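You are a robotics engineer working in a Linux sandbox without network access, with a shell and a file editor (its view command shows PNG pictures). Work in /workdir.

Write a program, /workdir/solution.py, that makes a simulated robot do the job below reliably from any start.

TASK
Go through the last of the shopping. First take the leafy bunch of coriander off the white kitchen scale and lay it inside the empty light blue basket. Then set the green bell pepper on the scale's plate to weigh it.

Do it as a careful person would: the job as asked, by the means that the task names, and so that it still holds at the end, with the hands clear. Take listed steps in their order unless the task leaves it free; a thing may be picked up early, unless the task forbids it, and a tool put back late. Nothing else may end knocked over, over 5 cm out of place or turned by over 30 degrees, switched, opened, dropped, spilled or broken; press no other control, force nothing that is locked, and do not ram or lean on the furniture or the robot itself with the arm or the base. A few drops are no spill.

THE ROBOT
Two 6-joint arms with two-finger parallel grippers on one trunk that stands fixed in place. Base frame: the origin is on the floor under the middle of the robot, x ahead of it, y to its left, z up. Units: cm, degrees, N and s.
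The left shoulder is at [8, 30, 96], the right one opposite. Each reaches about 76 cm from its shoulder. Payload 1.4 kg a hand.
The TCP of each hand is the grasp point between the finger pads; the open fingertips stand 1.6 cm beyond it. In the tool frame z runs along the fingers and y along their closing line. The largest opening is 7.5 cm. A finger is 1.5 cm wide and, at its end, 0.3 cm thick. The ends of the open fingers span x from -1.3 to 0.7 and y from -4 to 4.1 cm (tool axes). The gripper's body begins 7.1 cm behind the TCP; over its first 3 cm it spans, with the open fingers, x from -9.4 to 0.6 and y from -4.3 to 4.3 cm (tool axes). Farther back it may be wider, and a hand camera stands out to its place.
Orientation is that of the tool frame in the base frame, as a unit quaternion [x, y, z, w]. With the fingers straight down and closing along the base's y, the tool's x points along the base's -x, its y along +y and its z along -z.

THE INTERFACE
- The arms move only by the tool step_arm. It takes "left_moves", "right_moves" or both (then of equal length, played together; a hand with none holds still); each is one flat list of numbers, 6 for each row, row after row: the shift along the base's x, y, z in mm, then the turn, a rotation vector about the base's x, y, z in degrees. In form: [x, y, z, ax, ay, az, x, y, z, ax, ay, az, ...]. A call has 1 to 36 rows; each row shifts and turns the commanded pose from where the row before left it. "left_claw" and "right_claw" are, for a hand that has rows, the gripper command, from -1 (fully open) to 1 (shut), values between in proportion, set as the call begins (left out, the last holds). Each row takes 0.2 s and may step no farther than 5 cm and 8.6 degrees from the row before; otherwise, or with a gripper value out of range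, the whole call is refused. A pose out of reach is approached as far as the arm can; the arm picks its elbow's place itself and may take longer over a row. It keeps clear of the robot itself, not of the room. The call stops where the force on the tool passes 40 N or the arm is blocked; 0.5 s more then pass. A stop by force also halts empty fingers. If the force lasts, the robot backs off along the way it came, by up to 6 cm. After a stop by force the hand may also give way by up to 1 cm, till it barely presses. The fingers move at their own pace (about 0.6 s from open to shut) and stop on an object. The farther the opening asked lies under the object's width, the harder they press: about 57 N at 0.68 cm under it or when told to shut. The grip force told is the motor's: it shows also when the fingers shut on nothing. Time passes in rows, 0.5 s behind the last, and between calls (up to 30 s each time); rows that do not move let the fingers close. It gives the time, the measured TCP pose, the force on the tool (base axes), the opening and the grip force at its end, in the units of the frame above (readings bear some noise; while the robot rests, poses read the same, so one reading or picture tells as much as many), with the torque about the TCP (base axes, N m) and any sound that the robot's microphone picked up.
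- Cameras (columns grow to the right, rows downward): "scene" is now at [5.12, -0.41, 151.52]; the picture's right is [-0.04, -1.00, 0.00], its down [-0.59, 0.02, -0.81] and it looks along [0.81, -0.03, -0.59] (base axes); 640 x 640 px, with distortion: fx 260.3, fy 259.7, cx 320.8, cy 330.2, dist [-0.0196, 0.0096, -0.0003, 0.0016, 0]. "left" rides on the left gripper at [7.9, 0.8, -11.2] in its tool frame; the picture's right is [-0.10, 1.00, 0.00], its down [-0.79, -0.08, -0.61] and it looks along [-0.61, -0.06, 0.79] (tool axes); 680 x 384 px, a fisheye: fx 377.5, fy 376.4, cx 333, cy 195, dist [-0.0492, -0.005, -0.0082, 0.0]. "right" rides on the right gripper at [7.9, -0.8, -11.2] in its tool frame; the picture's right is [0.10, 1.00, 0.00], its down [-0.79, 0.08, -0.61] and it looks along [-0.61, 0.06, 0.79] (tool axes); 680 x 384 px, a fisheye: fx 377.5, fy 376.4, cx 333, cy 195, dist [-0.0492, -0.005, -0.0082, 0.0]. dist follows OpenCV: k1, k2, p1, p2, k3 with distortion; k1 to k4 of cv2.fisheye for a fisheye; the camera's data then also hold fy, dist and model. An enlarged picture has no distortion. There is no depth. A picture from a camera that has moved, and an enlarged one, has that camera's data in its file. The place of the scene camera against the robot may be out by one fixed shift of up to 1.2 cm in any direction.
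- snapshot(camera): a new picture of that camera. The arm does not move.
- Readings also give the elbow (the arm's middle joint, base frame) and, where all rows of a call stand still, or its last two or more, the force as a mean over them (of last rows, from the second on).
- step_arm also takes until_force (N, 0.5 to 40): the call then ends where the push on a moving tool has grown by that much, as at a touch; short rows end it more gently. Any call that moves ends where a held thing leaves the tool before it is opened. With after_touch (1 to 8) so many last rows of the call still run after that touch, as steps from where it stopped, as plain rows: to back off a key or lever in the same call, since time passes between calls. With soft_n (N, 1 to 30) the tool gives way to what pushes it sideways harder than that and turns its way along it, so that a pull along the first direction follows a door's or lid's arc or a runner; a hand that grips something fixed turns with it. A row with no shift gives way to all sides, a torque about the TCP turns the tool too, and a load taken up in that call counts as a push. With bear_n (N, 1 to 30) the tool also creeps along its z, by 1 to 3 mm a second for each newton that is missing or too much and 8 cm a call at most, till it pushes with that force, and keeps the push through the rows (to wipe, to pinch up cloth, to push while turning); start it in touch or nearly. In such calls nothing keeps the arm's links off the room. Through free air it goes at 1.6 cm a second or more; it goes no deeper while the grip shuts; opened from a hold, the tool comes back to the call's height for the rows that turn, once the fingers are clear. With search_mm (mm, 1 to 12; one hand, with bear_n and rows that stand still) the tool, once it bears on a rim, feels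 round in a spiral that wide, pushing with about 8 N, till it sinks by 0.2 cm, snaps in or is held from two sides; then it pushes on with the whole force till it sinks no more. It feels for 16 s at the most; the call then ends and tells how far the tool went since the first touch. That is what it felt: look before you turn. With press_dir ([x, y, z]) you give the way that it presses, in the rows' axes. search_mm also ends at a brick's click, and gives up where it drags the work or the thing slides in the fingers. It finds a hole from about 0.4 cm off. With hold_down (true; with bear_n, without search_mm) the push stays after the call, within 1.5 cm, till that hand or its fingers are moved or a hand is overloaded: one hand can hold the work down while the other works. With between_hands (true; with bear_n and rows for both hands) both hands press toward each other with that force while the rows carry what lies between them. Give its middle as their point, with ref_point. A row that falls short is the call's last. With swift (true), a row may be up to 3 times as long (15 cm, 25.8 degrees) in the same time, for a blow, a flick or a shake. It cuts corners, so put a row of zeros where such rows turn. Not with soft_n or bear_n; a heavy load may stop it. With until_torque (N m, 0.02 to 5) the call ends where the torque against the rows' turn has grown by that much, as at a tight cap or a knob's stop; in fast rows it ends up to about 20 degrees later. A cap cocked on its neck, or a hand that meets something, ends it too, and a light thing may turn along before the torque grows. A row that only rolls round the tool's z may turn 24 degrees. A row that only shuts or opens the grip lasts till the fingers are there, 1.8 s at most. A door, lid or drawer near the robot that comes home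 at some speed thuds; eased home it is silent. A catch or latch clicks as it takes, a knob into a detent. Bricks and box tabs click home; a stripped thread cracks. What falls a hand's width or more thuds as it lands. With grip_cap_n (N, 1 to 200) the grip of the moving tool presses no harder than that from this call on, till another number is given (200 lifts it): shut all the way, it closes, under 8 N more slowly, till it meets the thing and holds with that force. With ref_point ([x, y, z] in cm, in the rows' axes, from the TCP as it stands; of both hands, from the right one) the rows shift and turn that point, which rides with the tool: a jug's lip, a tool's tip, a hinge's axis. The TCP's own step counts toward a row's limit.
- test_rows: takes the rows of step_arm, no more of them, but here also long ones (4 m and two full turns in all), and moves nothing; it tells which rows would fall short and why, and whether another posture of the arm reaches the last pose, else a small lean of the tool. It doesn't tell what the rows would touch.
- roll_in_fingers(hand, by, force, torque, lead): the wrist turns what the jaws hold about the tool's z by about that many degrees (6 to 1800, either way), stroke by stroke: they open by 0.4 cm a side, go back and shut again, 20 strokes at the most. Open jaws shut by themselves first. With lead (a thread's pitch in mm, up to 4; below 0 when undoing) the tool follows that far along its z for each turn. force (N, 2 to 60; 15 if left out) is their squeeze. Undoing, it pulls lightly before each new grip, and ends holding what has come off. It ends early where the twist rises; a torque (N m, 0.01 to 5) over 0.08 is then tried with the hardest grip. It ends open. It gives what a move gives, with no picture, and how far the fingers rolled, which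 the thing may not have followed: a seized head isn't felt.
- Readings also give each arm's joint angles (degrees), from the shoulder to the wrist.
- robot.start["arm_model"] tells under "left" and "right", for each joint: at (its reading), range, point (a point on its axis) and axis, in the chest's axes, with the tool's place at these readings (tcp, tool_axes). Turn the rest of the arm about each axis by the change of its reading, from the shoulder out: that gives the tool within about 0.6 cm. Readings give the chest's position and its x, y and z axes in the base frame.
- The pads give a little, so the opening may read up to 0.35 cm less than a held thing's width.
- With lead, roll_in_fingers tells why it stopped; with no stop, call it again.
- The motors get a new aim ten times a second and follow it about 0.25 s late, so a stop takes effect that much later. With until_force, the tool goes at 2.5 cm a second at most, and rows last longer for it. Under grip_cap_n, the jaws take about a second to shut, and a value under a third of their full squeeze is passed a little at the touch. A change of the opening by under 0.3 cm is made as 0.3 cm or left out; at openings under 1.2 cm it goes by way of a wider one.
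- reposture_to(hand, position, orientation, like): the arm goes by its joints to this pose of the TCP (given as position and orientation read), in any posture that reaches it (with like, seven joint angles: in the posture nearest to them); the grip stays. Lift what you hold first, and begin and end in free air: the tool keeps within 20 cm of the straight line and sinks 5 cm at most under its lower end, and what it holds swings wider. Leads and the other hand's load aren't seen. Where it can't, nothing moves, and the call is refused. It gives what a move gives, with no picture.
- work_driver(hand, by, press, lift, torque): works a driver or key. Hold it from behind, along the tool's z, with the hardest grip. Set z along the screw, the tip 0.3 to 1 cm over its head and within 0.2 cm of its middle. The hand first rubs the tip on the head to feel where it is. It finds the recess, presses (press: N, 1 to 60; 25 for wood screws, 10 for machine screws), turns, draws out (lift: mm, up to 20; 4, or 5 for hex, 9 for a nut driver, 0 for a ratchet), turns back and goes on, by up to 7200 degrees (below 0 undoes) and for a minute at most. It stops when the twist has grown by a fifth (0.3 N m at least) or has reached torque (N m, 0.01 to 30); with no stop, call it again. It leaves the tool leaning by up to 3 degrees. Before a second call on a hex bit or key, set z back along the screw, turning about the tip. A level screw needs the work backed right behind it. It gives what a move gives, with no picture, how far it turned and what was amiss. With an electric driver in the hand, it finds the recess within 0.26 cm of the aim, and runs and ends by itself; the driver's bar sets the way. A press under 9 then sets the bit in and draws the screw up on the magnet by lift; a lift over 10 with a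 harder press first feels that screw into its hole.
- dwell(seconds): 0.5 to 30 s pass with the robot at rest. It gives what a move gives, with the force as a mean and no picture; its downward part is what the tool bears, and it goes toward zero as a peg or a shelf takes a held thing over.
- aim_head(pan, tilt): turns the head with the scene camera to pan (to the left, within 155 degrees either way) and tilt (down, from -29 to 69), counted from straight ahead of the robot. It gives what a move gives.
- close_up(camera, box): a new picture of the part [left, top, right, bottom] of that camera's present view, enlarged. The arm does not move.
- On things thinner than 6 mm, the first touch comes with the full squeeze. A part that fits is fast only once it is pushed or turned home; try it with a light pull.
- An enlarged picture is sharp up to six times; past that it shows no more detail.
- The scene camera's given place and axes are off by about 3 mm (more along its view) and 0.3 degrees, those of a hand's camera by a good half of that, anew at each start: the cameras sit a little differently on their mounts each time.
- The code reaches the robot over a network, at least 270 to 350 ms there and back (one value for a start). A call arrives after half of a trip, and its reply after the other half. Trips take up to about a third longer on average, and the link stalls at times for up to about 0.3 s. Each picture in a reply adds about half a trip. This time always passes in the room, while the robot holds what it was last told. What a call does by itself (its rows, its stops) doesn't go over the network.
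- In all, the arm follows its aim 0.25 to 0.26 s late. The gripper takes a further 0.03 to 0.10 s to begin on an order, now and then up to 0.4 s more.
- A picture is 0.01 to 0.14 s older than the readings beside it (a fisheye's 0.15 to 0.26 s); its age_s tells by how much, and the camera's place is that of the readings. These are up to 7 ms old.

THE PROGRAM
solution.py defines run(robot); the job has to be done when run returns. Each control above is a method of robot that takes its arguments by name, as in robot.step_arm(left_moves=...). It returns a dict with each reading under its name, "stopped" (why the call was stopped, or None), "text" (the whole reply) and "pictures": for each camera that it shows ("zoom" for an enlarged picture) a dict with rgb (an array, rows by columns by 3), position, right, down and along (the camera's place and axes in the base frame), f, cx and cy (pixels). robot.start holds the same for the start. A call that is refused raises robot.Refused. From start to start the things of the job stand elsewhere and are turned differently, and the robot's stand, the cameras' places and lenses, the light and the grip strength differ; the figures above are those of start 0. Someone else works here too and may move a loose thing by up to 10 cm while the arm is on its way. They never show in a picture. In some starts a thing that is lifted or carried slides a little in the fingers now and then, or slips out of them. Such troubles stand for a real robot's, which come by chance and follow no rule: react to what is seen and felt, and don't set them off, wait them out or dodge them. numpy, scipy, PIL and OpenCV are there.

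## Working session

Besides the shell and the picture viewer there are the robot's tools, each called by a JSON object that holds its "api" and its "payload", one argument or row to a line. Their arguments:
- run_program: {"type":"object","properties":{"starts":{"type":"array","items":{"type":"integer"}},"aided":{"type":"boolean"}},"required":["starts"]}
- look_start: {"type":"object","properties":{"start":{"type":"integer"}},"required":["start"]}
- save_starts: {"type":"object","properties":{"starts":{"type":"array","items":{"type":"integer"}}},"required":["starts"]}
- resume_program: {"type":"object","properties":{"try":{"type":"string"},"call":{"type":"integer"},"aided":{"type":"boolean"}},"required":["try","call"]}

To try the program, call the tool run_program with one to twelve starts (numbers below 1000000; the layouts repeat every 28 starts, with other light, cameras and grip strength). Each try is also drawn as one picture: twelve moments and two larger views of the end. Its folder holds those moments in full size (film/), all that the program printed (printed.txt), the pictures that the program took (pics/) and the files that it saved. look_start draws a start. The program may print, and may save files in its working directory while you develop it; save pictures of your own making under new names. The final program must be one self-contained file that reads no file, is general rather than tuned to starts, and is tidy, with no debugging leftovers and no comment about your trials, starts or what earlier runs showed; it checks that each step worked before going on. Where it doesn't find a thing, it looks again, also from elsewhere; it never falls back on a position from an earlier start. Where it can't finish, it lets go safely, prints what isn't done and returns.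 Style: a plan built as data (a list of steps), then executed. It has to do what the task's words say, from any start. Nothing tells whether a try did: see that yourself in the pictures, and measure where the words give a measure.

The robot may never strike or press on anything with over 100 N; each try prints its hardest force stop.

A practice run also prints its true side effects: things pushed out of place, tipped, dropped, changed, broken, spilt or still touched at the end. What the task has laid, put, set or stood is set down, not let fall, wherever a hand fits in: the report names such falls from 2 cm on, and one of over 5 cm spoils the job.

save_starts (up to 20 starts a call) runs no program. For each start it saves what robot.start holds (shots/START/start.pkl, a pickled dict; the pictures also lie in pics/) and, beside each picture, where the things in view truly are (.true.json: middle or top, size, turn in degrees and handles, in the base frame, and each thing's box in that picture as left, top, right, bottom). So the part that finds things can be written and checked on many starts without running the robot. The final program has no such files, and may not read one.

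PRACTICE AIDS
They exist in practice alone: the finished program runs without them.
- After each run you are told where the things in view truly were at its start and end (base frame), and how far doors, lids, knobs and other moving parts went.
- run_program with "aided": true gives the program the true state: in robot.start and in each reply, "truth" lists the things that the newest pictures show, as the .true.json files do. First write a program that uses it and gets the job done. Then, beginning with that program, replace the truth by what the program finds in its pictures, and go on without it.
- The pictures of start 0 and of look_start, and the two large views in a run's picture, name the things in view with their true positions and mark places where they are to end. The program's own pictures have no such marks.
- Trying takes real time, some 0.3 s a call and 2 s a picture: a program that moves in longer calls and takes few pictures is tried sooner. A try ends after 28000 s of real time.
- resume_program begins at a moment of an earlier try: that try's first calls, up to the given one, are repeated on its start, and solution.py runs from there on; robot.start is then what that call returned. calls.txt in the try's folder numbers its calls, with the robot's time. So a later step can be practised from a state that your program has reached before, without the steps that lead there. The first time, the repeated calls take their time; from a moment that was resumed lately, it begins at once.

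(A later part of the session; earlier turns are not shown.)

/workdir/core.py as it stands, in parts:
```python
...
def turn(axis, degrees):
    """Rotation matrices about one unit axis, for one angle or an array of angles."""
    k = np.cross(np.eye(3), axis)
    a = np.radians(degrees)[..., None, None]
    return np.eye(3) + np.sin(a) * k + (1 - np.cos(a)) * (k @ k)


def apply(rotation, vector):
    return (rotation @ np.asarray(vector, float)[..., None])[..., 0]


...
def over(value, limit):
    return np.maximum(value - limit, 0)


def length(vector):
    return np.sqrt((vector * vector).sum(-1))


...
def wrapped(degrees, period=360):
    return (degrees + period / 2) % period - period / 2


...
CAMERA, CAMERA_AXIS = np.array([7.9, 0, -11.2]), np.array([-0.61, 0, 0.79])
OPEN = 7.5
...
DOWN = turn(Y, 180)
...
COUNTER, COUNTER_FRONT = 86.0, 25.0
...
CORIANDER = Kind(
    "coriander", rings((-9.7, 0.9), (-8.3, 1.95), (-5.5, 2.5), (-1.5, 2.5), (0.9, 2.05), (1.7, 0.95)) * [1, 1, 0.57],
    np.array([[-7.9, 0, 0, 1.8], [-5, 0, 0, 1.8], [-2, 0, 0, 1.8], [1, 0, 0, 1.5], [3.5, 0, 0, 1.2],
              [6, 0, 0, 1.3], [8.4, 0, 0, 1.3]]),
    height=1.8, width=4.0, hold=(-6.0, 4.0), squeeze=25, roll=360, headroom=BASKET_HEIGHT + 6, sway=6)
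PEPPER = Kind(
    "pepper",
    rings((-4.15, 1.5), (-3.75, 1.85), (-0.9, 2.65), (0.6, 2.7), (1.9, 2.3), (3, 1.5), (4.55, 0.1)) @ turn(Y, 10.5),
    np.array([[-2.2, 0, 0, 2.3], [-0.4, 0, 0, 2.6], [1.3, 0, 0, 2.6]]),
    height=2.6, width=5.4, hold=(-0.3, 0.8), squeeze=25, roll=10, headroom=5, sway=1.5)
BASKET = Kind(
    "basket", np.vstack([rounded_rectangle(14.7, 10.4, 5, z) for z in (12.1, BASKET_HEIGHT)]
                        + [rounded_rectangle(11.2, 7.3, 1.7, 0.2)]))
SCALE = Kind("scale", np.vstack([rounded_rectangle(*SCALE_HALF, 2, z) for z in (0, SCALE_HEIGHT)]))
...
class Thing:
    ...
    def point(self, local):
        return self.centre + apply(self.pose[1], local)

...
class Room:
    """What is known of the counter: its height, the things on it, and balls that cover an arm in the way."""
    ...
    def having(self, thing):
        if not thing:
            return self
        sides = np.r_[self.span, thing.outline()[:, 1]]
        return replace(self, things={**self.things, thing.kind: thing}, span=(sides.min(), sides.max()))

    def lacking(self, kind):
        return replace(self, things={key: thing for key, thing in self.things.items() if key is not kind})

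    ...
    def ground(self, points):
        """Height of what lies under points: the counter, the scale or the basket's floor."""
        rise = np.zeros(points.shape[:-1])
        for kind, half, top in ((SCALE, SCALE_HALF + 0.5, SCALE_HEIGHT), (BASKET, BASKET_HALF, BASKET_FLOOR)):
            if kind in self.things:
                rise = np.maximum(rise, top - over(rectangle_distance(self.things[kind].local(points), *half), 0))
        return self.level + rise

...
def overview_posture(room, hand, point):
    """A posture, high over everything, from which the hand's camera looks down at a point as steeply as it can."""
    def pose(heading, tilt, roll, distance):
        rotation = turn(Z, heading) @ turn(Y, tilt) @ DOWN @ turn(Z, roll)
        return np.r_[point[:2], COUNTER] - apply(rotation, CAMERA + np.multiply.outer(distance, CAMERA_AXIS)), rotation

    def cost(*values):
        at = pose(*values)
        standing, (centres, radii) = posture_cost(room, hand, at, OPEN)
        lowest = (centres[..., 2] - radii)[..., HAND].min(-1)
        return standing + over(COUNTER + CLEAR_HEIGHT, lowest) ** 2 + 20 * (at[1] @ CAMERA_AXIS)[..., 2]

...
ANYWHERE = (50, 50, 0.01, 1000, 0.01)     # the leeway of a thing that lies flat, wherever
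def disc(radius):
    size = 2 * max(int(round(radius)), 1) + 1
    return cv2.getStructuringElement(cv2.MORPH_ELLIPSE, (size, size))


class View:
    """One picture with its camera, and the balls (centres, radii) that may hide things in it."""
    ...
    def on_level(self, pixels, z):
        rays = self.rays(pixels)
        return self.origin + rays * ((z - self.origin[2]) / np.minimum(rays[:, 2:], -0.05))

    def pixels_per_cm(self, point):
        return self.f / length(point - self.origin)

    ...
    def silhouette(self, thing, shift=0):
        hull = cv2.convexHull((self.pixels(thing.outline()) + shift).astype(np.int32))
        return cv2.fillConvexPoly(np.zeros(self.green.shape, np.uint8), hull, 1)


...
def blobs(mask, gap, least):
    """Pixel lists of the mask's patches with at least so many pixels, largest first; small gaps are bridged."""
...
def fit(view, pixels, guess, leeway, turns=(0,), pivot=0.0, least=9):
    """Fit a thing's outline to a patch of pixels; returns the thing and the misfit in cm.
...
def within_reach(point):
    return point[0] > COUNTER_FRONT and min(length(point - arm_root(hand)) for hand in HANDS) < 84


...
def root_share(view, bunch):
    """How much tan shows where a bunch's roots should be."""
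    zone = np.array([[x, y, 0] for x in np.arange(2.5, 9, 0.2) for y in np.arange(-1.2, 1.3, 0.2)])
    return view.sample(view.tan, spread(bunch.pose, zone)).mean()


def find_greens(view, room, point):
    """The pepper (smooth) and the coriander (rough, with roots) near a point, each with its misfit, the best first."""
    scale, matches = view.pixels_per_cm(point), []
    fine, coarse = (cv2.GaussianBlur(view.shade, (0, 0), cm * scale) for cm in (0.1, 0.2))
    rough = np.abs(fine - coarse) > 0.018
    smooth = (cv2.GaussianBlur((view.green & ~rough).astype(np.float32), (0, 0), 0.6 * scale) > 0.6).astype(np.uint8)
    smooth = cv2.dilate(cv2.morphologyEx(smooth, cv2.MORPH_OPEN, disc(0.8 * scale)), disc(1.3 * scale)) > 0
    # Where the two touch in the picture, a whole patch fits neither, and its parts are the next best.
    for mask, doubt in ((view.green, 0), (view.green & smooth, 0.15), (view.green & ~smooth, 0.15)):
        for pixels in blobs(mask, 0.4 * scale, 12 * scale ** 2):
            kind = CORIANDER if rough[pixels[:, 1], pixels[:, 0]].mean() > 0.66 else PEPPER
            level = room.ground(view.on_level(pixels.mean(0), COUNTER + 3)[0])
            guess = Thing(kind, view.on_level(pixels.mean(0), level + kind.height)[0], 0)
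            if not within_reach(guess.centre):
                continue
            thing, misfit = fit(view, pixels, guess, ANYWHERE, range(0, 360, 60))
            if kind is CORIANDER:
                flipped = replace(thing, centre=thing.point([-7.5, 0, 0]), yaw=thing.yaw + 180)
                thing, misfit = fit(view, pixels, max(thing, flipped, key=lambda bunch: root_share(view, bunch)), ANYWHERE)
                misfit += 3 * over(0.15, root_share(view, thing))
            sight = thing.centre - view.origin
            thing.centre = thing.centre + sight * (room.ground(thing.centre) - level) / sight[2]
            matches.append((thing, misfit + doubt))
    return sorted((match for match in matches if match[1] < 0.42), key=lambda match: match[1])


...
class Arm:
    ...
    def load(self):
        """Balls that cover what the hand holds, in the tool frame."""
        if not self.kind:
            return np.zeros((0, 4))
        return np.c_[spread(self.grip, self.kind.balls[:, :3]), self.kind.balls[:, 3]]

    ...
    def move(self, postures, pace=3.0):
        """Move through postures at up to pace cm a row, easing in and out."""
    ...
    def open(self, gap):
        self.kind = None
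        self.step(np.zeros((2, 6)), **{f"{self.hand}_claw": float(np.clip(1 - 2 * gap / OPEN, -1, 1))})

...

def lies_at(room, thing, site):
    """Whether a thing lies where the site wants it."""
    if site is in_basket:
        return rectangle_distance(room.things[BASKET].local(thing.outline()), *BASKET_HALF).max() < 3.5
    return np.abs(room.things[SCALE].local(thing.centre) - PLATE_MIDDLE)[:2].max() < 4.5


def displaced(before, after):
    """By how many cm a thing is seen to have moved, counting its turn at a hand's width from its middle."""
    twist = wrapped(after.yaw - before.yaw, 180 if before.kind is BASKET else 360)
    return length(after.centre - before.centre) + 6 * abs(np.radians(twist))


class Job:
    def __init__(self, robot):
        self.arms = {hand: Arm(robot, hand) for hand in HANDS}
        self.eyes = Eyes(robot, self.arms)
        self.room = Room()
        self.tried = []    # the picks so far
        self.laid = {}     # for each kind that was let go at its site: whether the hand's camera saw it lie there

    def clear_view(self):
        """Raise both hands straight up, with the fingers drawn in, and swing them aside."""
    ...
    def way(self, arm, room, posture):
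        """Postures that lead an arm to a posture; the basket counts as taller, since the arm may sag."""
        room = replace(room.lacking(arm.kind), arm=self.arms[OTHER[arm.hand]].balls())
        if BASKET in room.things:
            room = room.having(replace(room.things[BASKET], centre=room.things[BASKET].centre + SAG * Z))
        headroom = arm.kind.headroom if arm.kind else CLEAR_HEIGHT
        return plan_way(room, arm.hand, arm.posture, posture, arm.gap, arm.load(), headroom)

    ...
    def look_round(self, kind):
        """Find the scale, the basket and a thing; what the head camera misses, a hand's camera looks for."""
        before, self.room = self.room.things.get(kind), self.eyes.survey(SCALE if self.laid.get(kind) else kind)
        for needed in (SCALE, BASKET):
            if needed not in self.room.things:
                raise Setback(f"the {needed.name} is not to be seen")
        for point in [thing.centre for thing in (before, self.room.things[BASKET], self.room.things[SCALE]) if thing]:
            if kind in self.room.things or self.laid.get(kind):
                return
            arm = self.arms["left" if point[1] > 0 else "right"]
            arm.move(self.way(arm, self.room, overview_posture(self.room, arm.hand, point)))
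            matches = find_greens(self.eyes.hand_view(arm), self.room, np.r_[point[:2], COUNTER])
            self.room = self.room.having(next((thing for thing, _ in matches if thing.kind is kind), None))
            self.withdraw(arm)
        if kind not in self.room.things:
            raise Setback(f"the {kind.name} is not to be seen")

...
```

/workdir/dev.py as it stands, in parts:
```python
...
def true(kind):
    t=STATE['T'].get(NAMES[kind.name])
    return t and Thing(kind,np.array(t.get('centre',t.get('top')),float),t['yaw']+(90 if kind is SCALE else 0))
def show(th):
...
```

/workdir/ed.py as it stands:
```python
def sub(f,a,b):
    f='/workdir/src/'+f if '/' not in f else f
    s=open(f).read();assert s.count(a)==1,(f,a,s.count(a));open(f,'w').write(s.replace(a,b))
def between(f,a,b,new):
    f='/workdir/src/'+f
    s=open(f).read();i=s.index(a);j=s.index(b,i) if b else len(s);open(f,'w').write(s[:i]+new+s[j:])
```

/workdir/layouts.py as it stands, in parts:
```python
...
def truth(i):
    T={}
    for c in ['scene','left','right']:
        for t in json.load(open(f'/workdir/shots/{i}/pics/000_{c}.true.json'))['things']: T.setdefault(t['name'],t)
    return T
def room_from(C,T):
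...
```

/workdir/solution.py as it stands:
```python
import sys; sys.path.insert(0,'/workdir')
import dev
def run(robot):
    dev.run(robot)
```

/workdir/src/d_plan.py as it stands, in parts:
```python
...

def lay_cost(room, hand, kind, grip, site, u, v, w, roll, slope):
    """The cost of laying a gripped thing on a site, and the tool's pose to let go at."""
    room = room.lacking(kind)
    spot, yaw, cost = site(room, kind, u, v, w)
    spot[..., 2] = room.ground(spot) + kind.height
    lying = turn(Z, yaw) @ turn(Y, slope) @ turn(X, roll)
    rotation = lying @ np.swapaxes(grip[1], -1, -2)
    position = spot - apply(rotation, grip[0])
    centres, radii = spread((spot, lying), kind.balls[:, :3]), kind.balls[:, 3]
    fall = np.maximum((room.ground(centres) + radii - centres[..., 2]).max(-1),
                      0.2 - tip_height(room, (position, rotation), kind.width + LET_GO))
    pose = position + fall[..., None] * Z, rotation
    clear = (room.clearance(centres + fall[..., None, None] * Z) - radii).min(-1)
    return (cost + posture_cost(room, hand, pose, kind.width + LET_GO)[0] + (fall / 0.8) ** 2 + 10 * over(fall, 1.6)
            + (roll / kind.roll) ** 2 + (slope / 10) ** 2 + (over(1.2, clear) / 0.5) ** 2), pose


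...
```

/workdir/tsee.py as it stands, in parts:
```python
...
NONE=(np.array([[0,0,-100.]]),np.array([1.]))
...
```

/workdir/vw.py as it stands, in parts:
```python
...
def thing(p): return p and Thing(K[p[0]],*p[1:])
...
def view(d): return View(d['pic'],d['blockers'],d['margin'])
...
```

```bash
cd /workdir && for r in 016 017 018; do ls -la --time-style=full-iso runs/${r}_start294 | head -12; head -c 600 runs/${r}_start294/printed.txt; echo; done; ls -la --time-style=full-iso core.py src/*.py solution.py
```

```text
total 1216
drwxr-xr-x  3 agent agent    4096 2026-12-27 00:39:17.495693914 +0000 .
drwxr-xr-x 66 agent agent    4096 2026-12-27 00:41:29.259687997 +0000 ..
-rw-r--r--  1 agent agent    1735 1970-01-01 00:00:00.000000000 +0000 calls.txt
drwxr-xr-x  2 agent agent    4096 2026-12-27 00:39:17.487693915 +0000 film
-rw-r--r--  1 agent agent 1216522 1970-01-01 00:00:00.000000000 +0000 film.png
-rw-r--r--  1 agent agent    1240 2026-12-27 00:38:51.544759062 +0000 printed.txt
-rw-r--r--  1 agent agent     347 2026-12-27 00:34:35.153086157 +0000 solution.py
151.9 [63.76, 19.43, 97.52] [56.2, 27.4] [-0.6, 0.6, 0.7]
153.3 [63.48, 19.5, 97.14] [56.3, 27.8] [-12.1, 2.1, -3.5]
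154.6 [63.49, 19.49, 97.14] [56.3, 27.7] [-11.1, 1.6, -3.5]
155.9 [63.49, 19.49, 97.14] [56.3, 27.7] [-10.6, 2.2, -3.4]
157.3 [63.49, 19.48, 97.14] [56.3, 27.7] [-10.7, 3.4, -2.5]
158.6 [63.5, 19.48, 97.14] [56.3, 27.7] [-10.0, 2.4, -2.5]
159.9 [63.5, 19.48, 97.13] [56.4, 27.6] [-10.4, 2.2, -1.7]
161.2 [63.5, 19.47, 97.13] [56.4, 27.6] [-10.2, 2.0, -3.0]
162.6 [63.5, 19.47, 97.13] [56.4, 27.6] [-9.3, 2.0, -3.2]
163.9 [63.33, 19.49, 94.48] [56.6, 32.4] [14.0, -2.4, 3.4]
165.3 [63
total 776
drwxr-xr-x  3 agent agent   4096 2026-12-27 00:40:52.567689645 +0000 .
drwxr-xr-x 66 agent agent   4096 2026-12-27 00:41:29.259687997 +0000 ..
-rw-r--r--  1 agent agent   1383 1970-01-01 00:00:00.000000000 +0000 calls.txt
drwxr-xr-x  2 agent agent   4096 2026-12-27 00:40:52.555689645 +0000 film
-rw-r--r--  1 agent agent 765969 1970-01-01 00:00:00.000000000 +0000 film.png
-rw-r--r--  1 agent agent    595 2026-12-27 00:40:24.735690895 +0000 printed.txt
-rw-r--r--  1 agent agent    730 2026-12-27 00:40:19.519989340 +0000 solution.py
Traceback (most recent call last):
  File "solution.py", line 5, in run
    arms={h:Arm(robot,h) for h in HANDS};eyes=Eyes(robot,arms);a=arms['left']
                                              ~~~~^^^^^^^^^^^^
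  File "/workdir/core.py", line 972, in __init__
    self.lens = robot.start["pictures"]["scene"]
                ~~~~~~~~~~~~~~~~~~~~~~~^^^^^^^^^
KeyError: 'scene'

total 884
drwxr-xr-x  4 agent agent   4096 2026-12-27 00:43:19.395683051 +0000 .
drwxr-xr-x 66 agent agent   4096 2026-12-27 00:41:29.259687997 +0000 ..
-rw-r--r--  1 agent agent   1995 1970-01-01 00:00:00.000000000 +0000 calls.txt
drwxr-xr-x  2 agent agent   4096 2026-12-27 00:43:19.383683051 +0000 film
-rw-r--r--  1 agent agent 874034 1970-01-01 00:00:00.000000000 +0000 film.png
drwxr-xr-x  2 agent agent   4096 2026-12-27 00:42:45.906683718 +0000 pics
-rw-r--r--  1 agent agent    783 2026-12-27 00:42:46.115684545 +0000 printed.txt
-rw-r--r--  1 agent agent    772 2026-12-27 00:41:29.264600257 +0000 solution.py
start [63.48 19.5  97.14] [56.3 27.8 62.7] err [ 1.23 -0.41  2.36]
[0, 0, -1] [63.24 19.53 93.93] [56.9 33.  59.7] err [ 0.54 -0.26  2.11]
[0, 0, -1] [63.44 19.49 93.35] [55.5 37.2 56.3] err [ 0.28 -0.23  1.95]
[0, 0, 1] [63.54 19.44 95.93] [54.7 33.6 58.7] err [ 0.59 -0.31  2.01]
[0, 0, 1] [63.54 19.46 97.14] [56.5 27.4 62.8] err [ 1.28 -0.35  2.38]
[-1, 0, 0] [62.35 19.49 94.58] [53.7 37.2 59.1] err [ 0.31 -0.27  2.09]
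[-1, 0, 0] [61.48 19.53 95.55] [48.2 45.6 54.9] err [ 0.07 -0.17  2.03]
[-2, 0, 0] [59.46 19.51 95.65] [41.2 57.5 49.9] err [-0.03 -0.2   2.02]
[1, 0, 0] [60.44 19.36 96.67] [
-rw-r--r-- 1 agent agent 63825 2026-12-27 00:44:40.746679233 +0000 core.py
-rw-r--r-- 1 agent agent    88 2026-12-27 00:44:40.672490881 +0000 solution.py
-rw-r--r-- 1 agent agent  1784 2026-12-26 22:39:07.178537053 +0000 src/a_head.py
-rw-r--r-- 1 agent agent  5051 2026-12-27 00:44:40.702267201 +0000 src/b_arm.py
-rw-r--r-- 1 agent agent  7187 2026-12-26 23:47:57.901245783 +0000 src/c_things.py
-rw-r--r-- 1 agent agent 11358 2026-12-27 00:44:40.703275635 +0000 src/d_plan.py
-rw-r--r-- 1 agent agent  4096 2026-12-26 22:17:13.800449298 +0000 src/d_way.py
-rw-r--r-- 1 agent agent 13481 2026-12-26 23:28:09.303901986 +0000 src/e_see.py
-rw-r--r-- 1 agent agent  9693 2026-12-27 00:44:40.703760016 +0000 src/f_robot.py
-rw-r--r-- 1 agent agent 11175 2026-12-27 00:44:40.704823850 +0000 src/g_job.py
```

```bash
cd /workdir && cat > t10.py <<'EOF'
import json,sys,numpy as np,cv2
from core import *
import core as C
np.set_printoptions(precision=2,suppress=True)
def pic(run,name):
    d=json.load(open(f'runs/{run}/pics/{name}.json'));d['rgb']=cv2.imread(f'runs/{run}/pics/{name}.png')[...,::-1];return d
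room=Room().having(Thing(BASKET,np.array([50.17,-46.3,86]),71)).having(Thing(SCALE,np.array([53.67,-8.67,86]),0))
f0=C.fit
def f(view,pixels,guess,*a,**k):
    r=f0(view,pixels,guess,*a,**k);print('   fit',guess.kind.name,len(pixels),r[0].centre,round(r[0].yaw),'%.2f'%r[1],'roots %.2f'%root_share(view,r[0]));return r
C.fit=f
ims=[]
import glob
for n in sorted(glob.glob('runs/015_start295/pics/1[2-5]*_right.png')):
    n=n.split('/')[-1][:-4]
    p=pic('015_start295',n);v=View(p,(np.zeros((1,3)),np.zeros(1)),0.3);print(n,v.origin)
    print([(t.kind.name,m) for t,m in find_greens(v,room,np.array([50.17,-46.3,86]))])
    im=p['rgb'].copy();m=im.copy();m[v.green]=(0,255,0);m[v.tan]=(255,0,0);ims.append(np.hstack([im,m]))
cv2.imwrite('view/a.png',np.vstack(ims[:4])[...,::-1])
EOF
python3 t10.py
```

```text
122_right [ 51.01 -41.91 118.12]
   fit pepper 6325 [ 52.44 -43.38  89.  ] 244 0.66 roots 0.07
   fit pepper 6325 [ 52.44 -43.38  89.  ] 244 0.66 roots 0.07
[]
126_right [ 50.06 -43.24 118.11]
   fit pepper 6291 [ 52.51 -42.99  89.  ] 65 0.65 roots 0.00
   fit pepper 6291 [ 52.51 -42.99  89.  ] 65 0.65 roots 0.00
[]
130_right [ 49.69  -7.27 117.75]
[]
158_right [ 50.03 -43.09 118.16]
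   fit coriander 6270 [ 50.79 -46.72  88.2 ] 245 0.12 roots 0.09
   fit coriander 6270 [ 50.79 -46.72  88.2 ] 245 0.13 roots 0.09
   fit coriander 6270 [ 50.79 -46.72  88.2 ] 245 0.12 roots 0.09
   fit coriander 6270 [ 50.79 -46.72  88.2 ] 245 0.13 roots 0.09
[('coriander', np.float64(0.3160290257577426))]
```

```bash
cd /workdir && cat > t11.py <<'EOF'
import glob,pickle,numpy as np,cv2
from core import *
import vw
out={}
for run in sorted(glob.glob('runs/01[2-5]*')):
    try: D=pickle.load(open(run+'/data.pkl','rb'))
    except Exception: continue
    res={'coriander':[],'pepper':[]}
    for d in D:
        if not d['seen'] or d['seen'][0]=='basket' or d['pic'].get('model')!='fisheye': continue
        t=vw.thing(d['seen']);v=vw.view(d)
        dist=length(t.centre-v.origin)
        if dist<19: continue
        scale=v.pixels_per_cm(t.centre)
        fine, coarse = (cv2.GaussianBlur(v.shade, (0, 0), cm * scale) for cm in (0.1, 0.2))
        rough = np.abs(fine - coarse) > 0.018
        m=(v.silhouette(t)>0)&v.green
        res[t.kind.name].append('%.2f'%rough[m].mean()+('/%.2f'%root_share(v,t) if t.kind is CORIANDER else ''))
    print(run[5:],' '.join(res['coriander'][:5]),'| P',' '.join(res['pepper'][:4]))
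EOF
python3 t11.py
```

```text
012_start38 0.76/0.45 0.79/0.44 | P 
012_start40 0.82/0.31 0.77/0.44 0.80/0.39 0.81/0.31 | P 0.32 0.31 0.39
012_start47 0.77/0.36 0.77/0.05 0.80/0.77 | P 0.45 0.46 0.38
012_start69 0.79/0.33 0.77/0.45 0.75/0.06 0.73/0.08 | P 0.43 0.39 0.35
013_start45 0.82/0.18 | P 0.50
013_start48 0.82/0.31 0.77/0.51 0.79/0.45 0.78/0.34 | P 0.56
013_start50 0.80/0.22 0.78/0.45 0.80/0.27 0.76/0.01 | P 0.60
013_start52 0.77/0.54 0.76/0.66 0.79/0.66 0.84/0.72 | P 0.41
013_start53 0.79/0.48 0.80/0.26 | P 0.40
013_start54 0.80/0.53 | P 0.34 0.33
013_start55 0.82/0.61 | P 0.27 0.29
013_start66 0.75/0.52 0.77/0.34 | P 0.36
014_start2800 0.77/0.44 0.75/0.35 | P 0.38
014_start2829 0.81/0.08 0.78/0.35 0.79/0.21 0.79/0.67 | P 0.44
014_start2859 0.79/0.54 0.80/0.24 | P 0.40 0.30
014_start2888 0.79/0.64 | P 0.37
014_start2919 0.81/0.53 | P 0.34
014_start2948 0.78/0.50 0.78/0.01 0.70/0.74 | P 0.36
014_start2979 0.80/0.65 | P 0.40 0.31
014_start3010 0.79/0.54 0.79/0.24 | P 0.35
014_start3039 0.81/0.66 0.79/0.54 | P 0.39
014_start3068 0.75/0.60 0.75/0.44 | P 0.44 0.36
015_start280 0.77/0.50 0.78/0.34 0.83/0.48 0.83/0.20 | P 0.41
015_start283 0.76/0.51 0.79/0.23 0.80/0.40 | P 0.34 0.26 0.39 0.30
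015_start284 0.75/0.69 0.76/0.48 | P 0.37
015_start293 0.78/0.30 0.78/0.56 0.81/0.38 0.77/0.17 | P 
015_start294 0.77/0.46 | P 0.31 0.26 0.24 0.48
015_start295 0.76/0.64 0.76/0.36 0.74/0.56 0.74/0.58 0.76/0.51 | P 0.37
```

View /workdir/view/a.png

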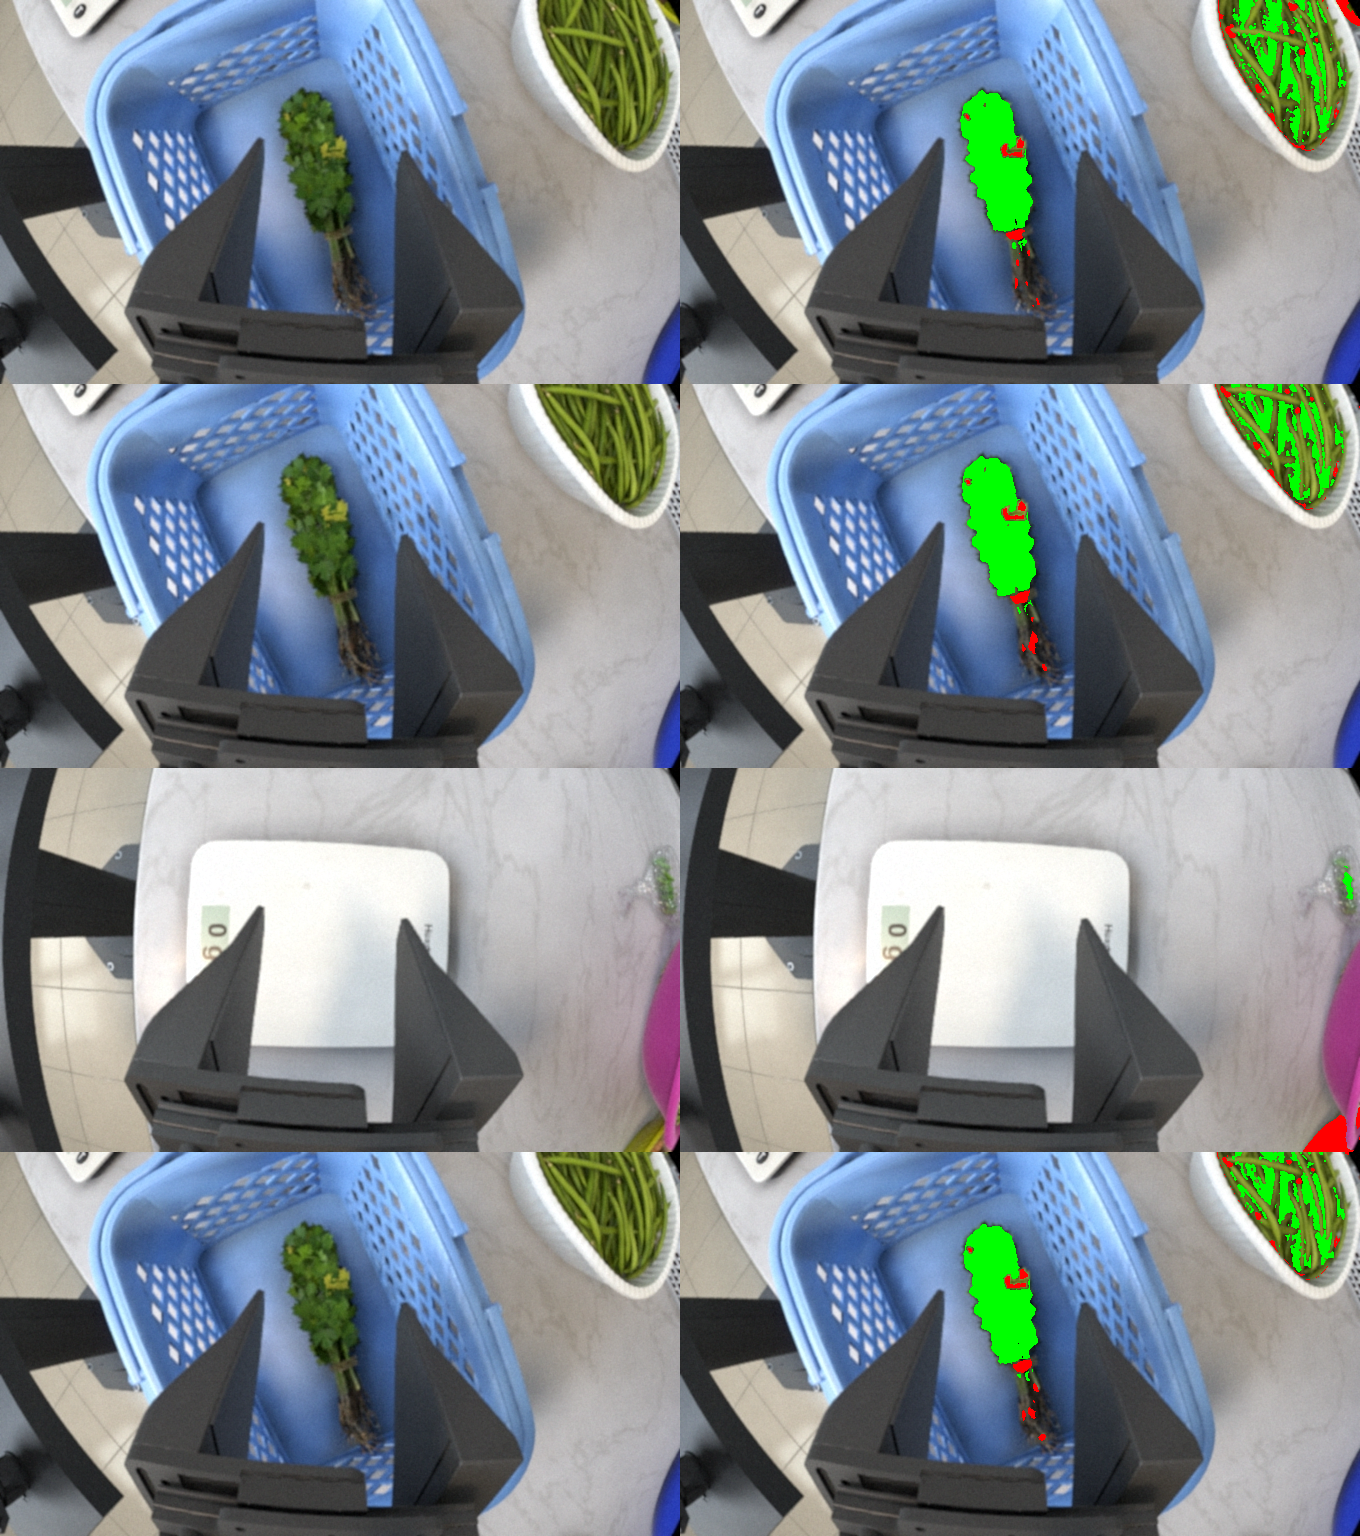

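```bash
cd /workdir && cat > e1.py <<'EOF'
from ed import *
between('e_see.py','def find_greens(view, room, point):','    return sorted((match for match in matches', '''def match_green(view, room, pixels, kind):
    """Fit the pepper or the coriander to a patch of pixels; returns the thing and the misfit."""
    level = room.ground(view.on_level(pixels.mean(0), COUNTER + 3)[0])
    guess = Thing(kind, view.on_level(pixels.mean(0), level + kind.height)[0], 0)
    if not within_reach(guess.centre):
        return guess, np.inf
    thing, misfit = fit(view, pixels, guess, ANYWHERE, range(0, 360, 60))
    if kind is CORIANDER:
        flipped = replace(thing, centre=thing.point([-7.5, 0, 0]), yaw=thing.yaw + 180)
        thing, misfit = fit(view, pixels, max(thing, flipped, key=lambda bunch: root_share(view, bunch)), ANYWHERE)
        # In the basket's blue light the roots hardly show.
        if not (BASKET in room.things and lies_at(room, thing, in_basket)):
            misfit += 3 * over(0.15, root_share(view, thing))
    sight = thing.centre - view.origin
    return replace(thing, centre=thing.centre + sight * (room.ground(thing.centre) - level) / sight[2]), misfit


def find_greens(view, room, point):
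    """The pepper (smooth) and the coriander (rough, with roots) near a point, each with its misfit, the best first."""
    scale, matches = view.pixels_per_cm(point), []
    fine, coarse = (cv2.GaussianBlur(view.shade, (0, 0), cm * scale) for cm in (0.1, 0.2))
    rough = np.abs(fine - coarse) > 0.018
    smooth = (cv2.GaussianBlur((view.green & ~rough).astype(np.float32), (0, 0), 0.6 * scale) > 0.6).astype(np.uint8)
    smooth = cv2.dilate(cv2.morphologyEx(smooth, cv2.MORPH_OPEN, disc(0.8 * scale)), disc(1.3 * scale)) > 0
    # Where the two touch in the picture, a whole patch fits neither, and its parts are the next best.
    for mask, doubt in ((view.green, 0), (view.green & smooth, 0.15), (view.green & ~smooth, 0.15)):
        for pixels in blobs(mask, 0.4 * scale, 12 * scale ** 2):
            roughness = rough[pixels[:, 1], pixels[:, 0]].mean()
            for kind, unlike in ((CORIANDER, over(0.66, roughness)), (PEPPER, over(roughness, 0.62))):
                if unlike < 0.15:
                    thing, misfit = match_green(view, room, pixels, kind)
                    matches.append((thing, misfit + doubt + 2 * unlike))
''')
s=open('src/g_job.py').read()
a=s.index('def lies_at');b=s.index('def displaced')
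blk=s[a:b];open('src/g_job.py','w').write(s[:a]+s[b:])
sub('d_plan.py','def lay_cost(',blk+'def lay_cost(')
sub('g_job.py','''    twist = wrapped(after.yaw - before.yaw, 180 if before.kind is BASKET else 360)
    return length(after.centre - before.centre) + 6 * abs(np.radians(twist))''','''    return length(after.centre - before.centre) + 6 * abs(np.radians(wrapped(after.yaw - before.yaw, 180)))''')
sub('g_job.py','''            arm.move(self.way(arm, self.room, overview_posture(self.room, arm.hand, point)))
''','''            self.overviews += 1
            target = point + turn(Z, 140 * self.overviews) @ (3 * X)
            arm.open(OPEN)
            arm.move(self.way(arm, self.room, overview_posture(self.room, arm.hand, target)))
''')
sub('g_job.py','''        self.tried = []    # the picks so far
        self.laid = {}     # for each kind that was let go at its site: whether the hand's camera saw it lie there
''','''        self.tried = []       # the picks so far
        self.laid = {}        # for each kind that was let go at its site: whether the hand's camera saw it lie there
        self.overviews = 0    # how often a hand's camera has searched; each time it aims a little elsewhere
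''')
sub('d_way.py','''    def pose(heading, tilt, roll, distance):
        rotation = turn(Z, heading) @ turn(Y, tilt) @ DOWN @ turn(Z, roll)
        return np.r_[point[:2], COUNTER] - apply(rotation, CAMERA + np.multiply.outer(distance, CAMERA_AXIS)), rotation
''','''    past_fingers = turn(Y, 6) @ CAMERA_AXIS

    def pose(heading, tilt, roll, distance):
        rotation = turn(Z, heading) @ turn(Y, tilt) @ DOWN @ turn(Z, roll)
        return np.r_[point[:2], COUNTER] - apply(rotation, CAMERA + np.multiply.outer(distance, past_fingers)), rotation
''')
sub('d_way.py','20 * (at[1] @ CAMERA_AXIS)[..., 2]','20 * (at[1] @ past_fingers)[..., 2]')
EOF
cat ed.py; python3 e1.py && python3 build.py && python3 -c "
from core import *
print(turn(Y,6)@CAMERA_AXIS)" && python3 t10.py | grep -v '   fit'; cat tsee.py | head -40; cat tp.py; cat sim.sh
```

```text
def sub(f,a,b):
    f='/workdir/src/'+f if '/' not in f else f
    s=open(f).read();assert s.count(a)==1,(f,a,s.count(a));open(f,'w').write(s.replace(a,b))
def between(f,a,b,new):
    f='/workdir/src/'+f
    s=open(f).read();i=s.index(a);j=s.index(b,i) if b else len(s);open(f,'w').write(s[:i]+new+s[j:])
[-0.52408087  0.          0.84943466]
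122_right [ 51.01 -41.91 118.12]
[('coriander', np.float64(0.15951062431385554)), ('coriander', np.float64(0.30951062431385556))]
126_right [ 50.06 -43.24 118.11]
[('coriander', np.float64(0.13884227556686093)), ('coriander', np.float64(0.28884227556686093))]
130_right [ 49.69  -7.27 117.75]
[]
158_right [ 50.03 -43.09 118.16]
[('coriander', np.float64(0.12502296134276455)), ('coriander', np.float64(0.27502296134276455))]
import core as C, time, sys, pickle, glob, json
from core import *
from layouts import *
from PIL import Image
np.set_printoptions(precision=1,suppress=True,linewidth=200)
def pic(f):
    d=json.load(open(f[:-4]+'.json'));d['rgb']=np.array(Image.open(f).convert('RGB'));return d
def err(a,b,mod=360):
    if a is None: return 'NONE'
    return str(np.r_[(a.centre-b.centre)[:2],(a.yaw-b.yaw+mod/2)%mod-mod/2])
NONE=(np.array([[0,0,-100.]]),np.array([1.]))
if __name__=='__main__':
  for i in IDS[:0]:
    s=pickle.load(open(f'shots/{i}/start.pkl','rb'));room=room_from(C,truth(i));t0=time.time()
    bl=[arm_balls(h,posture_of(h,(np.array(s[h+'_position']),Rotation.from_quat(s[h+'_orientation']).as_matrix()))[0],7.5) for h in HANDS]
    v=View(s['pictures']['scene'],(np.vstack([b[0] for b in bl]),np.concatenate([b[1] for b in bl])),2)
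    b=find_basket(v);t1=time.time();sc=find_scale(v,np.array([55,5,88.]),(20,45))
    print(i,'basket',err(b,room.things[BASKET],180),'scale',err(sc,room.things[SCALE]),'spots',len(green_spots(v)),'%.1f %.1f'%(t1-t0,time.time()-t1))
  for d in sorted(glob.glob('runs/005_*')):
    i=int(d.split('start')[1]);room=room_from(C,truth(i))
    v=View(pic(d+'/pics/009_scene.png'),NONE,2)
    b=find_basket(v);sc=find_scale(v,np.array([55,5,88.]),(20,45))
    print(i,'basket',err(b,room.things[BASKET],180),'scale',err(sc,room.things[SCALE]),'spots',*[p[:2] for p in green_spots(v)])
    for f,k in [('010',CORIANDER),('011',PEPPER)]:
        v=View(pic(d+f'/pics/{f}_zoom.png'),NONE,2)
        for t,m in find_greens(v,room,room.things[k].centre):
            if m>.2: continue
            px=v.pixels(spread(t.pose,np.array([[-2,0,0],[-1,0,0],[0,0,0.]]))).astype(int).clip(0,639)
            print('     ',f,t.kind.name,err(t,room.things[t.kind]),'%.2f'%m,'roots %.2f'%root_share(v,t))
"""pepper step offline: clearance from the true clutter"""
import core as C, time, sys
from core import *
from layouts import *
np.set_printoptions(precision=0,suppress=True,linewidth=220)
def clutter(T):
    j=np.array(T['measuring jug']['centre']) if 'measuring jug' in T else np.array(T['top left unit drawer']['centre'])+[-5.8,28.5,0]
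    def box(p,c,yaw,h,top,r):
        q=(p-c)@turn(Z,yaw);s=rectangle_distance(q,*h,r);u=p[...,2]-top
        return np.where((s>0)&(u>0),np.hypot(s,u),np.maximum(s,u))
    return lambda p:np.stack([box(p,j+[0.7,-1.9,0],110,(6.6,6),100.5,6),box(p,j+[24,-8,0],FB,(10.5,6.9),95,2),box(p,j+[23,-112,0],0,(12,12),96,12)],-1)
FB=-87
C.CLUTTER_GAP=float(__import__('os').environ.get('G',8))
if __name__=='__main__':
  for i in (map(int,sys.argv[1:]) if sys.argv[1:] else IDS):
    T=truth(i);room=room_from(C,T);cl=clutter(T)
    room=room.lacking(CORIANDER);th=room.things[PEPPER]
    hand,facing,v=choose_grip(room,PEPPER,on_plate)
    cost,pose,grip=pick_cost(room,hand,th,facing,*v);park=np.array([55.0*HANDS[hand],-15,85,70,0,0])
    look=look_posture(room,hand,th,pose[1]);way=plan_way(room,hand,park,look,OPEN,np.zeros((0,4)),CLEAR_HEIGHT)
    def m(P):
        c,r=arm_balls(hand,P,OPEN);return (cl(c)-r[:,None]).reshape(-1,3).min(0)
    print(i,hand,facing,np.array(v),'cost %.1f'%cost,'pep',th.centre[:2],'%.0f'%th.yaw,'look at',pose_of(hand,look)[0],'way',m(way),'look',m(look),'pick',m(nearest_posture(hand,pose)),flush=True)
#!/bin/bash
export OMP_NUM_THREADS=1 OPENBLAS_NUM_THREADS=1
python3 sim.py ${A:-2 9 10 12 13 17} > /tmp/a.txt 2>&1 & python3 sim.py ${B:-19 20 22 24 25 5} > /tmp/b.txt 2>&1; wait; cat /tmp/a.txt /tmp/b.txt | sed "s/np.float64//g;s/[()']//g"
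```

```bash
cd /workdir && export OMP_NUM_THREADS=1 OPENBLAS_NUM_THREADS=1; cat layouts.py | head -30; cat > t12.py <<'EOF'
import core as C,glob,json,sys,pickle
from core import *
from layouts import *
from tsee import pic,NONE
np.set_printoptions(precision=1,suppress=True,linewidth=200)
for d in sorted(glob.glob('runs/01[234]_*')):
    i=int(d.split('start')[1])%28
    room=room_from(C,truth(i));true=dict(room.things);room=room.lacking(PEPPER).lacking(CORIANDER)
    fs=sorted(glob.glob(d+'/pics/*.png'));out=[]
    for f in fs:
        if f.endswith(('left.png','right.png')) and not f.split('/')[-1].startswith('000'): break
        if 'zoom' not in f: continue
        v=View(pic(f),NONE,1.5);p=v.on_level(v.size/2,COUNTER+3)[0]
        if v.size[0]/v.pixels_per_cm(p)>45: continue
        for t,m in find_greens(v,room,p):
            e=length((t.centre-true[t.kind].centre)[:2]);y=abs(wrapped(t.yaw-true[t.kind].yaw))
            out.append('%s%.2f'%(t.kind.name[0],m)+('' if e<2.5 and y<15 else '(BAD %.0f %.0f)'%(e,y)))
    print(d[5:],i,*out,flush=True)
EOF
(python3 t12.py > /tmp/t12.txt 2>&1 &) ; G=6.5 python3 tp.py 1 5 10 12 ; sleep 45; cat /tmp/t12.txt
```

```text
import json,numpy as np
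def truth(i):
    T={}
    for c in ['scene','left','right']:
        for t in json.load(open(f'/workdir/shots/{i}/pics/000_{c}.true.json'))['things']: T.setdefault(t['name'],t)
    return T
def room_from(C,T):
    r=C.Room()
    cen=lambda t: np.array(t.get('centre',t.get('top')),float)
    for n,k in [('coriander bunch',C.CORIANDER),('green pepper',C.PEPPER)]:
        if n in T: r=r.having(C.Thing(k,cen(T[n]),T[n]["yaw"]))
    if 'blue basket' in T: r=r.having(C.Thing(C.BASKET,np.r_[cen(T['blue basket'])[:2],86],T['blue basket']['yaw']))
    if 'kitchen scale pan' in T:
        t=T['kitchen scale pan'];a=np.radians(t['yaw']+90)
        r=r.having(C.Thing(C.SCALE,np.r_[cen(t)[:2]-1.8*np.array([np.cos(a),np.sin(a)]),86],t['yaw']+90))
    return r
IDS=[i for i in range(28) if i!=21]
1 left 0 [ 30. -57.  30.  -0.] cost 12.9 pep [77. 17.] -87 look at [69. 20. 95.] way [18. 24. 46.] look [29. 24. 46.] pick [31. 22. 42.]
5 left 180 [ -7. -57. -25.   1.] cost 6.8 pep [78. 17.] -157 look at [68. 13. 95.] way [11. 18. 47.] look [30. 24. 47.] pick [29. 17. 49.]
10 left 0 [-30. -53. -25.   1.] cost 5.7 pep [71. 45.] 107 look at [67. 36. 95.] way [11. 12. 48.] look [25. 15. 48.] pick [18.  6. 57.]
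12 left 0 [ -2. -35.  12.  -0.] cost 0.2 pep [62. 52.] 11 look at [53. 51. 95.] way [ 4. 19. 78.] look [ 4. 19. 78.] pick [ 1. 10. 78.]
012_start38 10 p0.12 c0.21 p0.34(BAD 2 118) c0.36 c0.21 c0.36
012_start40 12 c0.22 c0.37 p0.12 p0.27(BAD 1 172) c0.20 c0.35
012_start47 19 c0.22 c0.37 p0.15 p0.38(BAD 3 131) c0.21 c0.36
012_start69 13 p0.11 c0.22 c0.37 c0.20 c0.35
013_start45 17 p0.08 c0.22 c0.37 c0.20 c0.35
013_start48 20 c0.22 c0.37 p0.11 c0.22 c0.37
013_start50 22 p0.08(BAD 1 16) c0.21 p0.33(BAD 1 65) c0.36 c0.20 c0.35
013_start52 24 p0.13 c0.23 p0.28 c0.38 c0.20 c0.35
013_start53 25 p0.15 c0.19 c0.34 p0.37(BAD 0 170) c0.18 c0.33
013_start54 26 p0.12 c0.20 c0.35 p0.37(BAD 2 150) p0.13 c0.19 p0.28 c0.34
013_start55 27 p0.11 c0.20 c0.35 p0.12
013_start66 10 p0.15 c0.23 c0.38 c0.21 c0.36
014_start2800 0 c0.20 c0.35 p0.15 p0.35(BAD 1 172) c0.30
014_start2829 1 p0.13 c0.21 c0.36 p0.40(BAD 1 114) c0.22 c0.37
014_start2859 3 c0.19 c0.34 p0.09 c0.20 c0.35
014_start2888 4 c0.20 c0.35 p0.15 p0.36(BAD 0 172) c0.24 c0.39
014_start2919 7 p0.12 c0.19 c0.34 p0.35(BAD 0 174) p0.13 c0.19 c0.34 p0.35(BAD 0 174)
014_start2948 8 p0.15 c0.21 p0.31(BAD 1 175) c0.36 c0.19 c0.34
014_start2979 11 p0.11 c0.21 c0.36 p0.11 c0.20 c0.35
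014_start3010 14 c0.19 c0.34 p0.12 c0.19 c0.34
014_start3039 15 c0.20 c0.35 p0.14 p0.35(BAD 0 178) c0.23 c0.38
```

```bash
cd /workdir && time TAG=e35 ./sim.sh
```

```text
2 left H clear {take: 4.6, back_off: 0.1, withdraw: 0.1, lay: 1.2, touch_down: 0.9} | drag low mean 0.7 max 1.4 level max 1.1 {back_off: 1.4} 47s
9 left H clear {take: 4.4, back_off: 1.6, withdraw: 1.7, deliver: 4.7, lay: 1.0, touch_down: 0.8} | drag low mean 0.3 max 0.9 level max 0.5 {lay: 0.7} 44s
10 left - clear {deliver: 4.1, lay: 1.4, touch_down: 1.2, back_off: -0.0, withdraw: -0.0} | drag low mean 0.7 max 1.7 level max 1.3 {back_off: 1.7} 22s
12 left H clear {take: 4.1, back_off: 1.1, withdraw: 1.1, lay: 1.0, touch_down: 0.7} | drag low mean 0.4 max 0.9 level max 0.5 {lay: 0.7} 52s
13 left H clear {take: 4.9, back_off: 0.5, withdraw: 0.5, lay: 1.0, touch_down: 0.8} | drag low mean 1.0 max 1.9 level max 0.8 {touch_down: 1.7} 47s
17 left - clear {take: 2.7, deliver: 3.9, lay: 1.3, touch_down: 1.1, back_off: 0.9, withdraw: 0.9} | drag low mean 0.8 max 1.7 level max 0.3 {lay: 0.7, touch_down: 0.7} 38s
19 left H clear {take: 4.7, back_off: 2.0, withdraw: 3.0, lay: 1.2, touch_down: 1.0} | drag low mean 0.2 max 0.7 level max 0.3 {lay: 0.4} 48s
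20 left H clear {take: 4.7, back_off: 1.5, withdraw: 2.1, deliver: 4.8, lay: 1.1, touch_down: 0.9} | drag low mean 0.2 max 0.8 level max 0.4 {lay: 0.6} 44s
22 left H clear {take: 4.6, pass_on: 4.4, back_off: 0.7, withdraw: 0.7, lay: 0.9, touch_down: 0.7} | drag low mean 1.1 max 2.1 level max 0.6 {lay: 0.7, touch_down: 1.3} 49s
24 left H clear {take: 4.1, back_off: 1.5, withdraw: 1.5, deliver: 3.9, lay: 1.0, touch_down: 0.8} | drag low mean 0.3 max 0.9 level max 0.5 {lay: 0.6} 48s
25 left H clear {pass_on: 3.5, back_off: 1.7, withdraw: 1.8, lay: 1.0, touch_down: 0.8} | drag low mean 0.3 max 0.9 level max 0.5 {lay: 0.7} 47s
5 right - clear {take: 1.1, pick_up: 2.8, deliver: 2.4, lay: 1.1, touch_down: 0.9, back_off: 1.8, withdraw: 2.1} | drag low mean 1.1 max 2.3 level max 0.4 {take: 2.6} 16s
real	4m12.236s
user	7m51.581s
sys	0m19.631s
```

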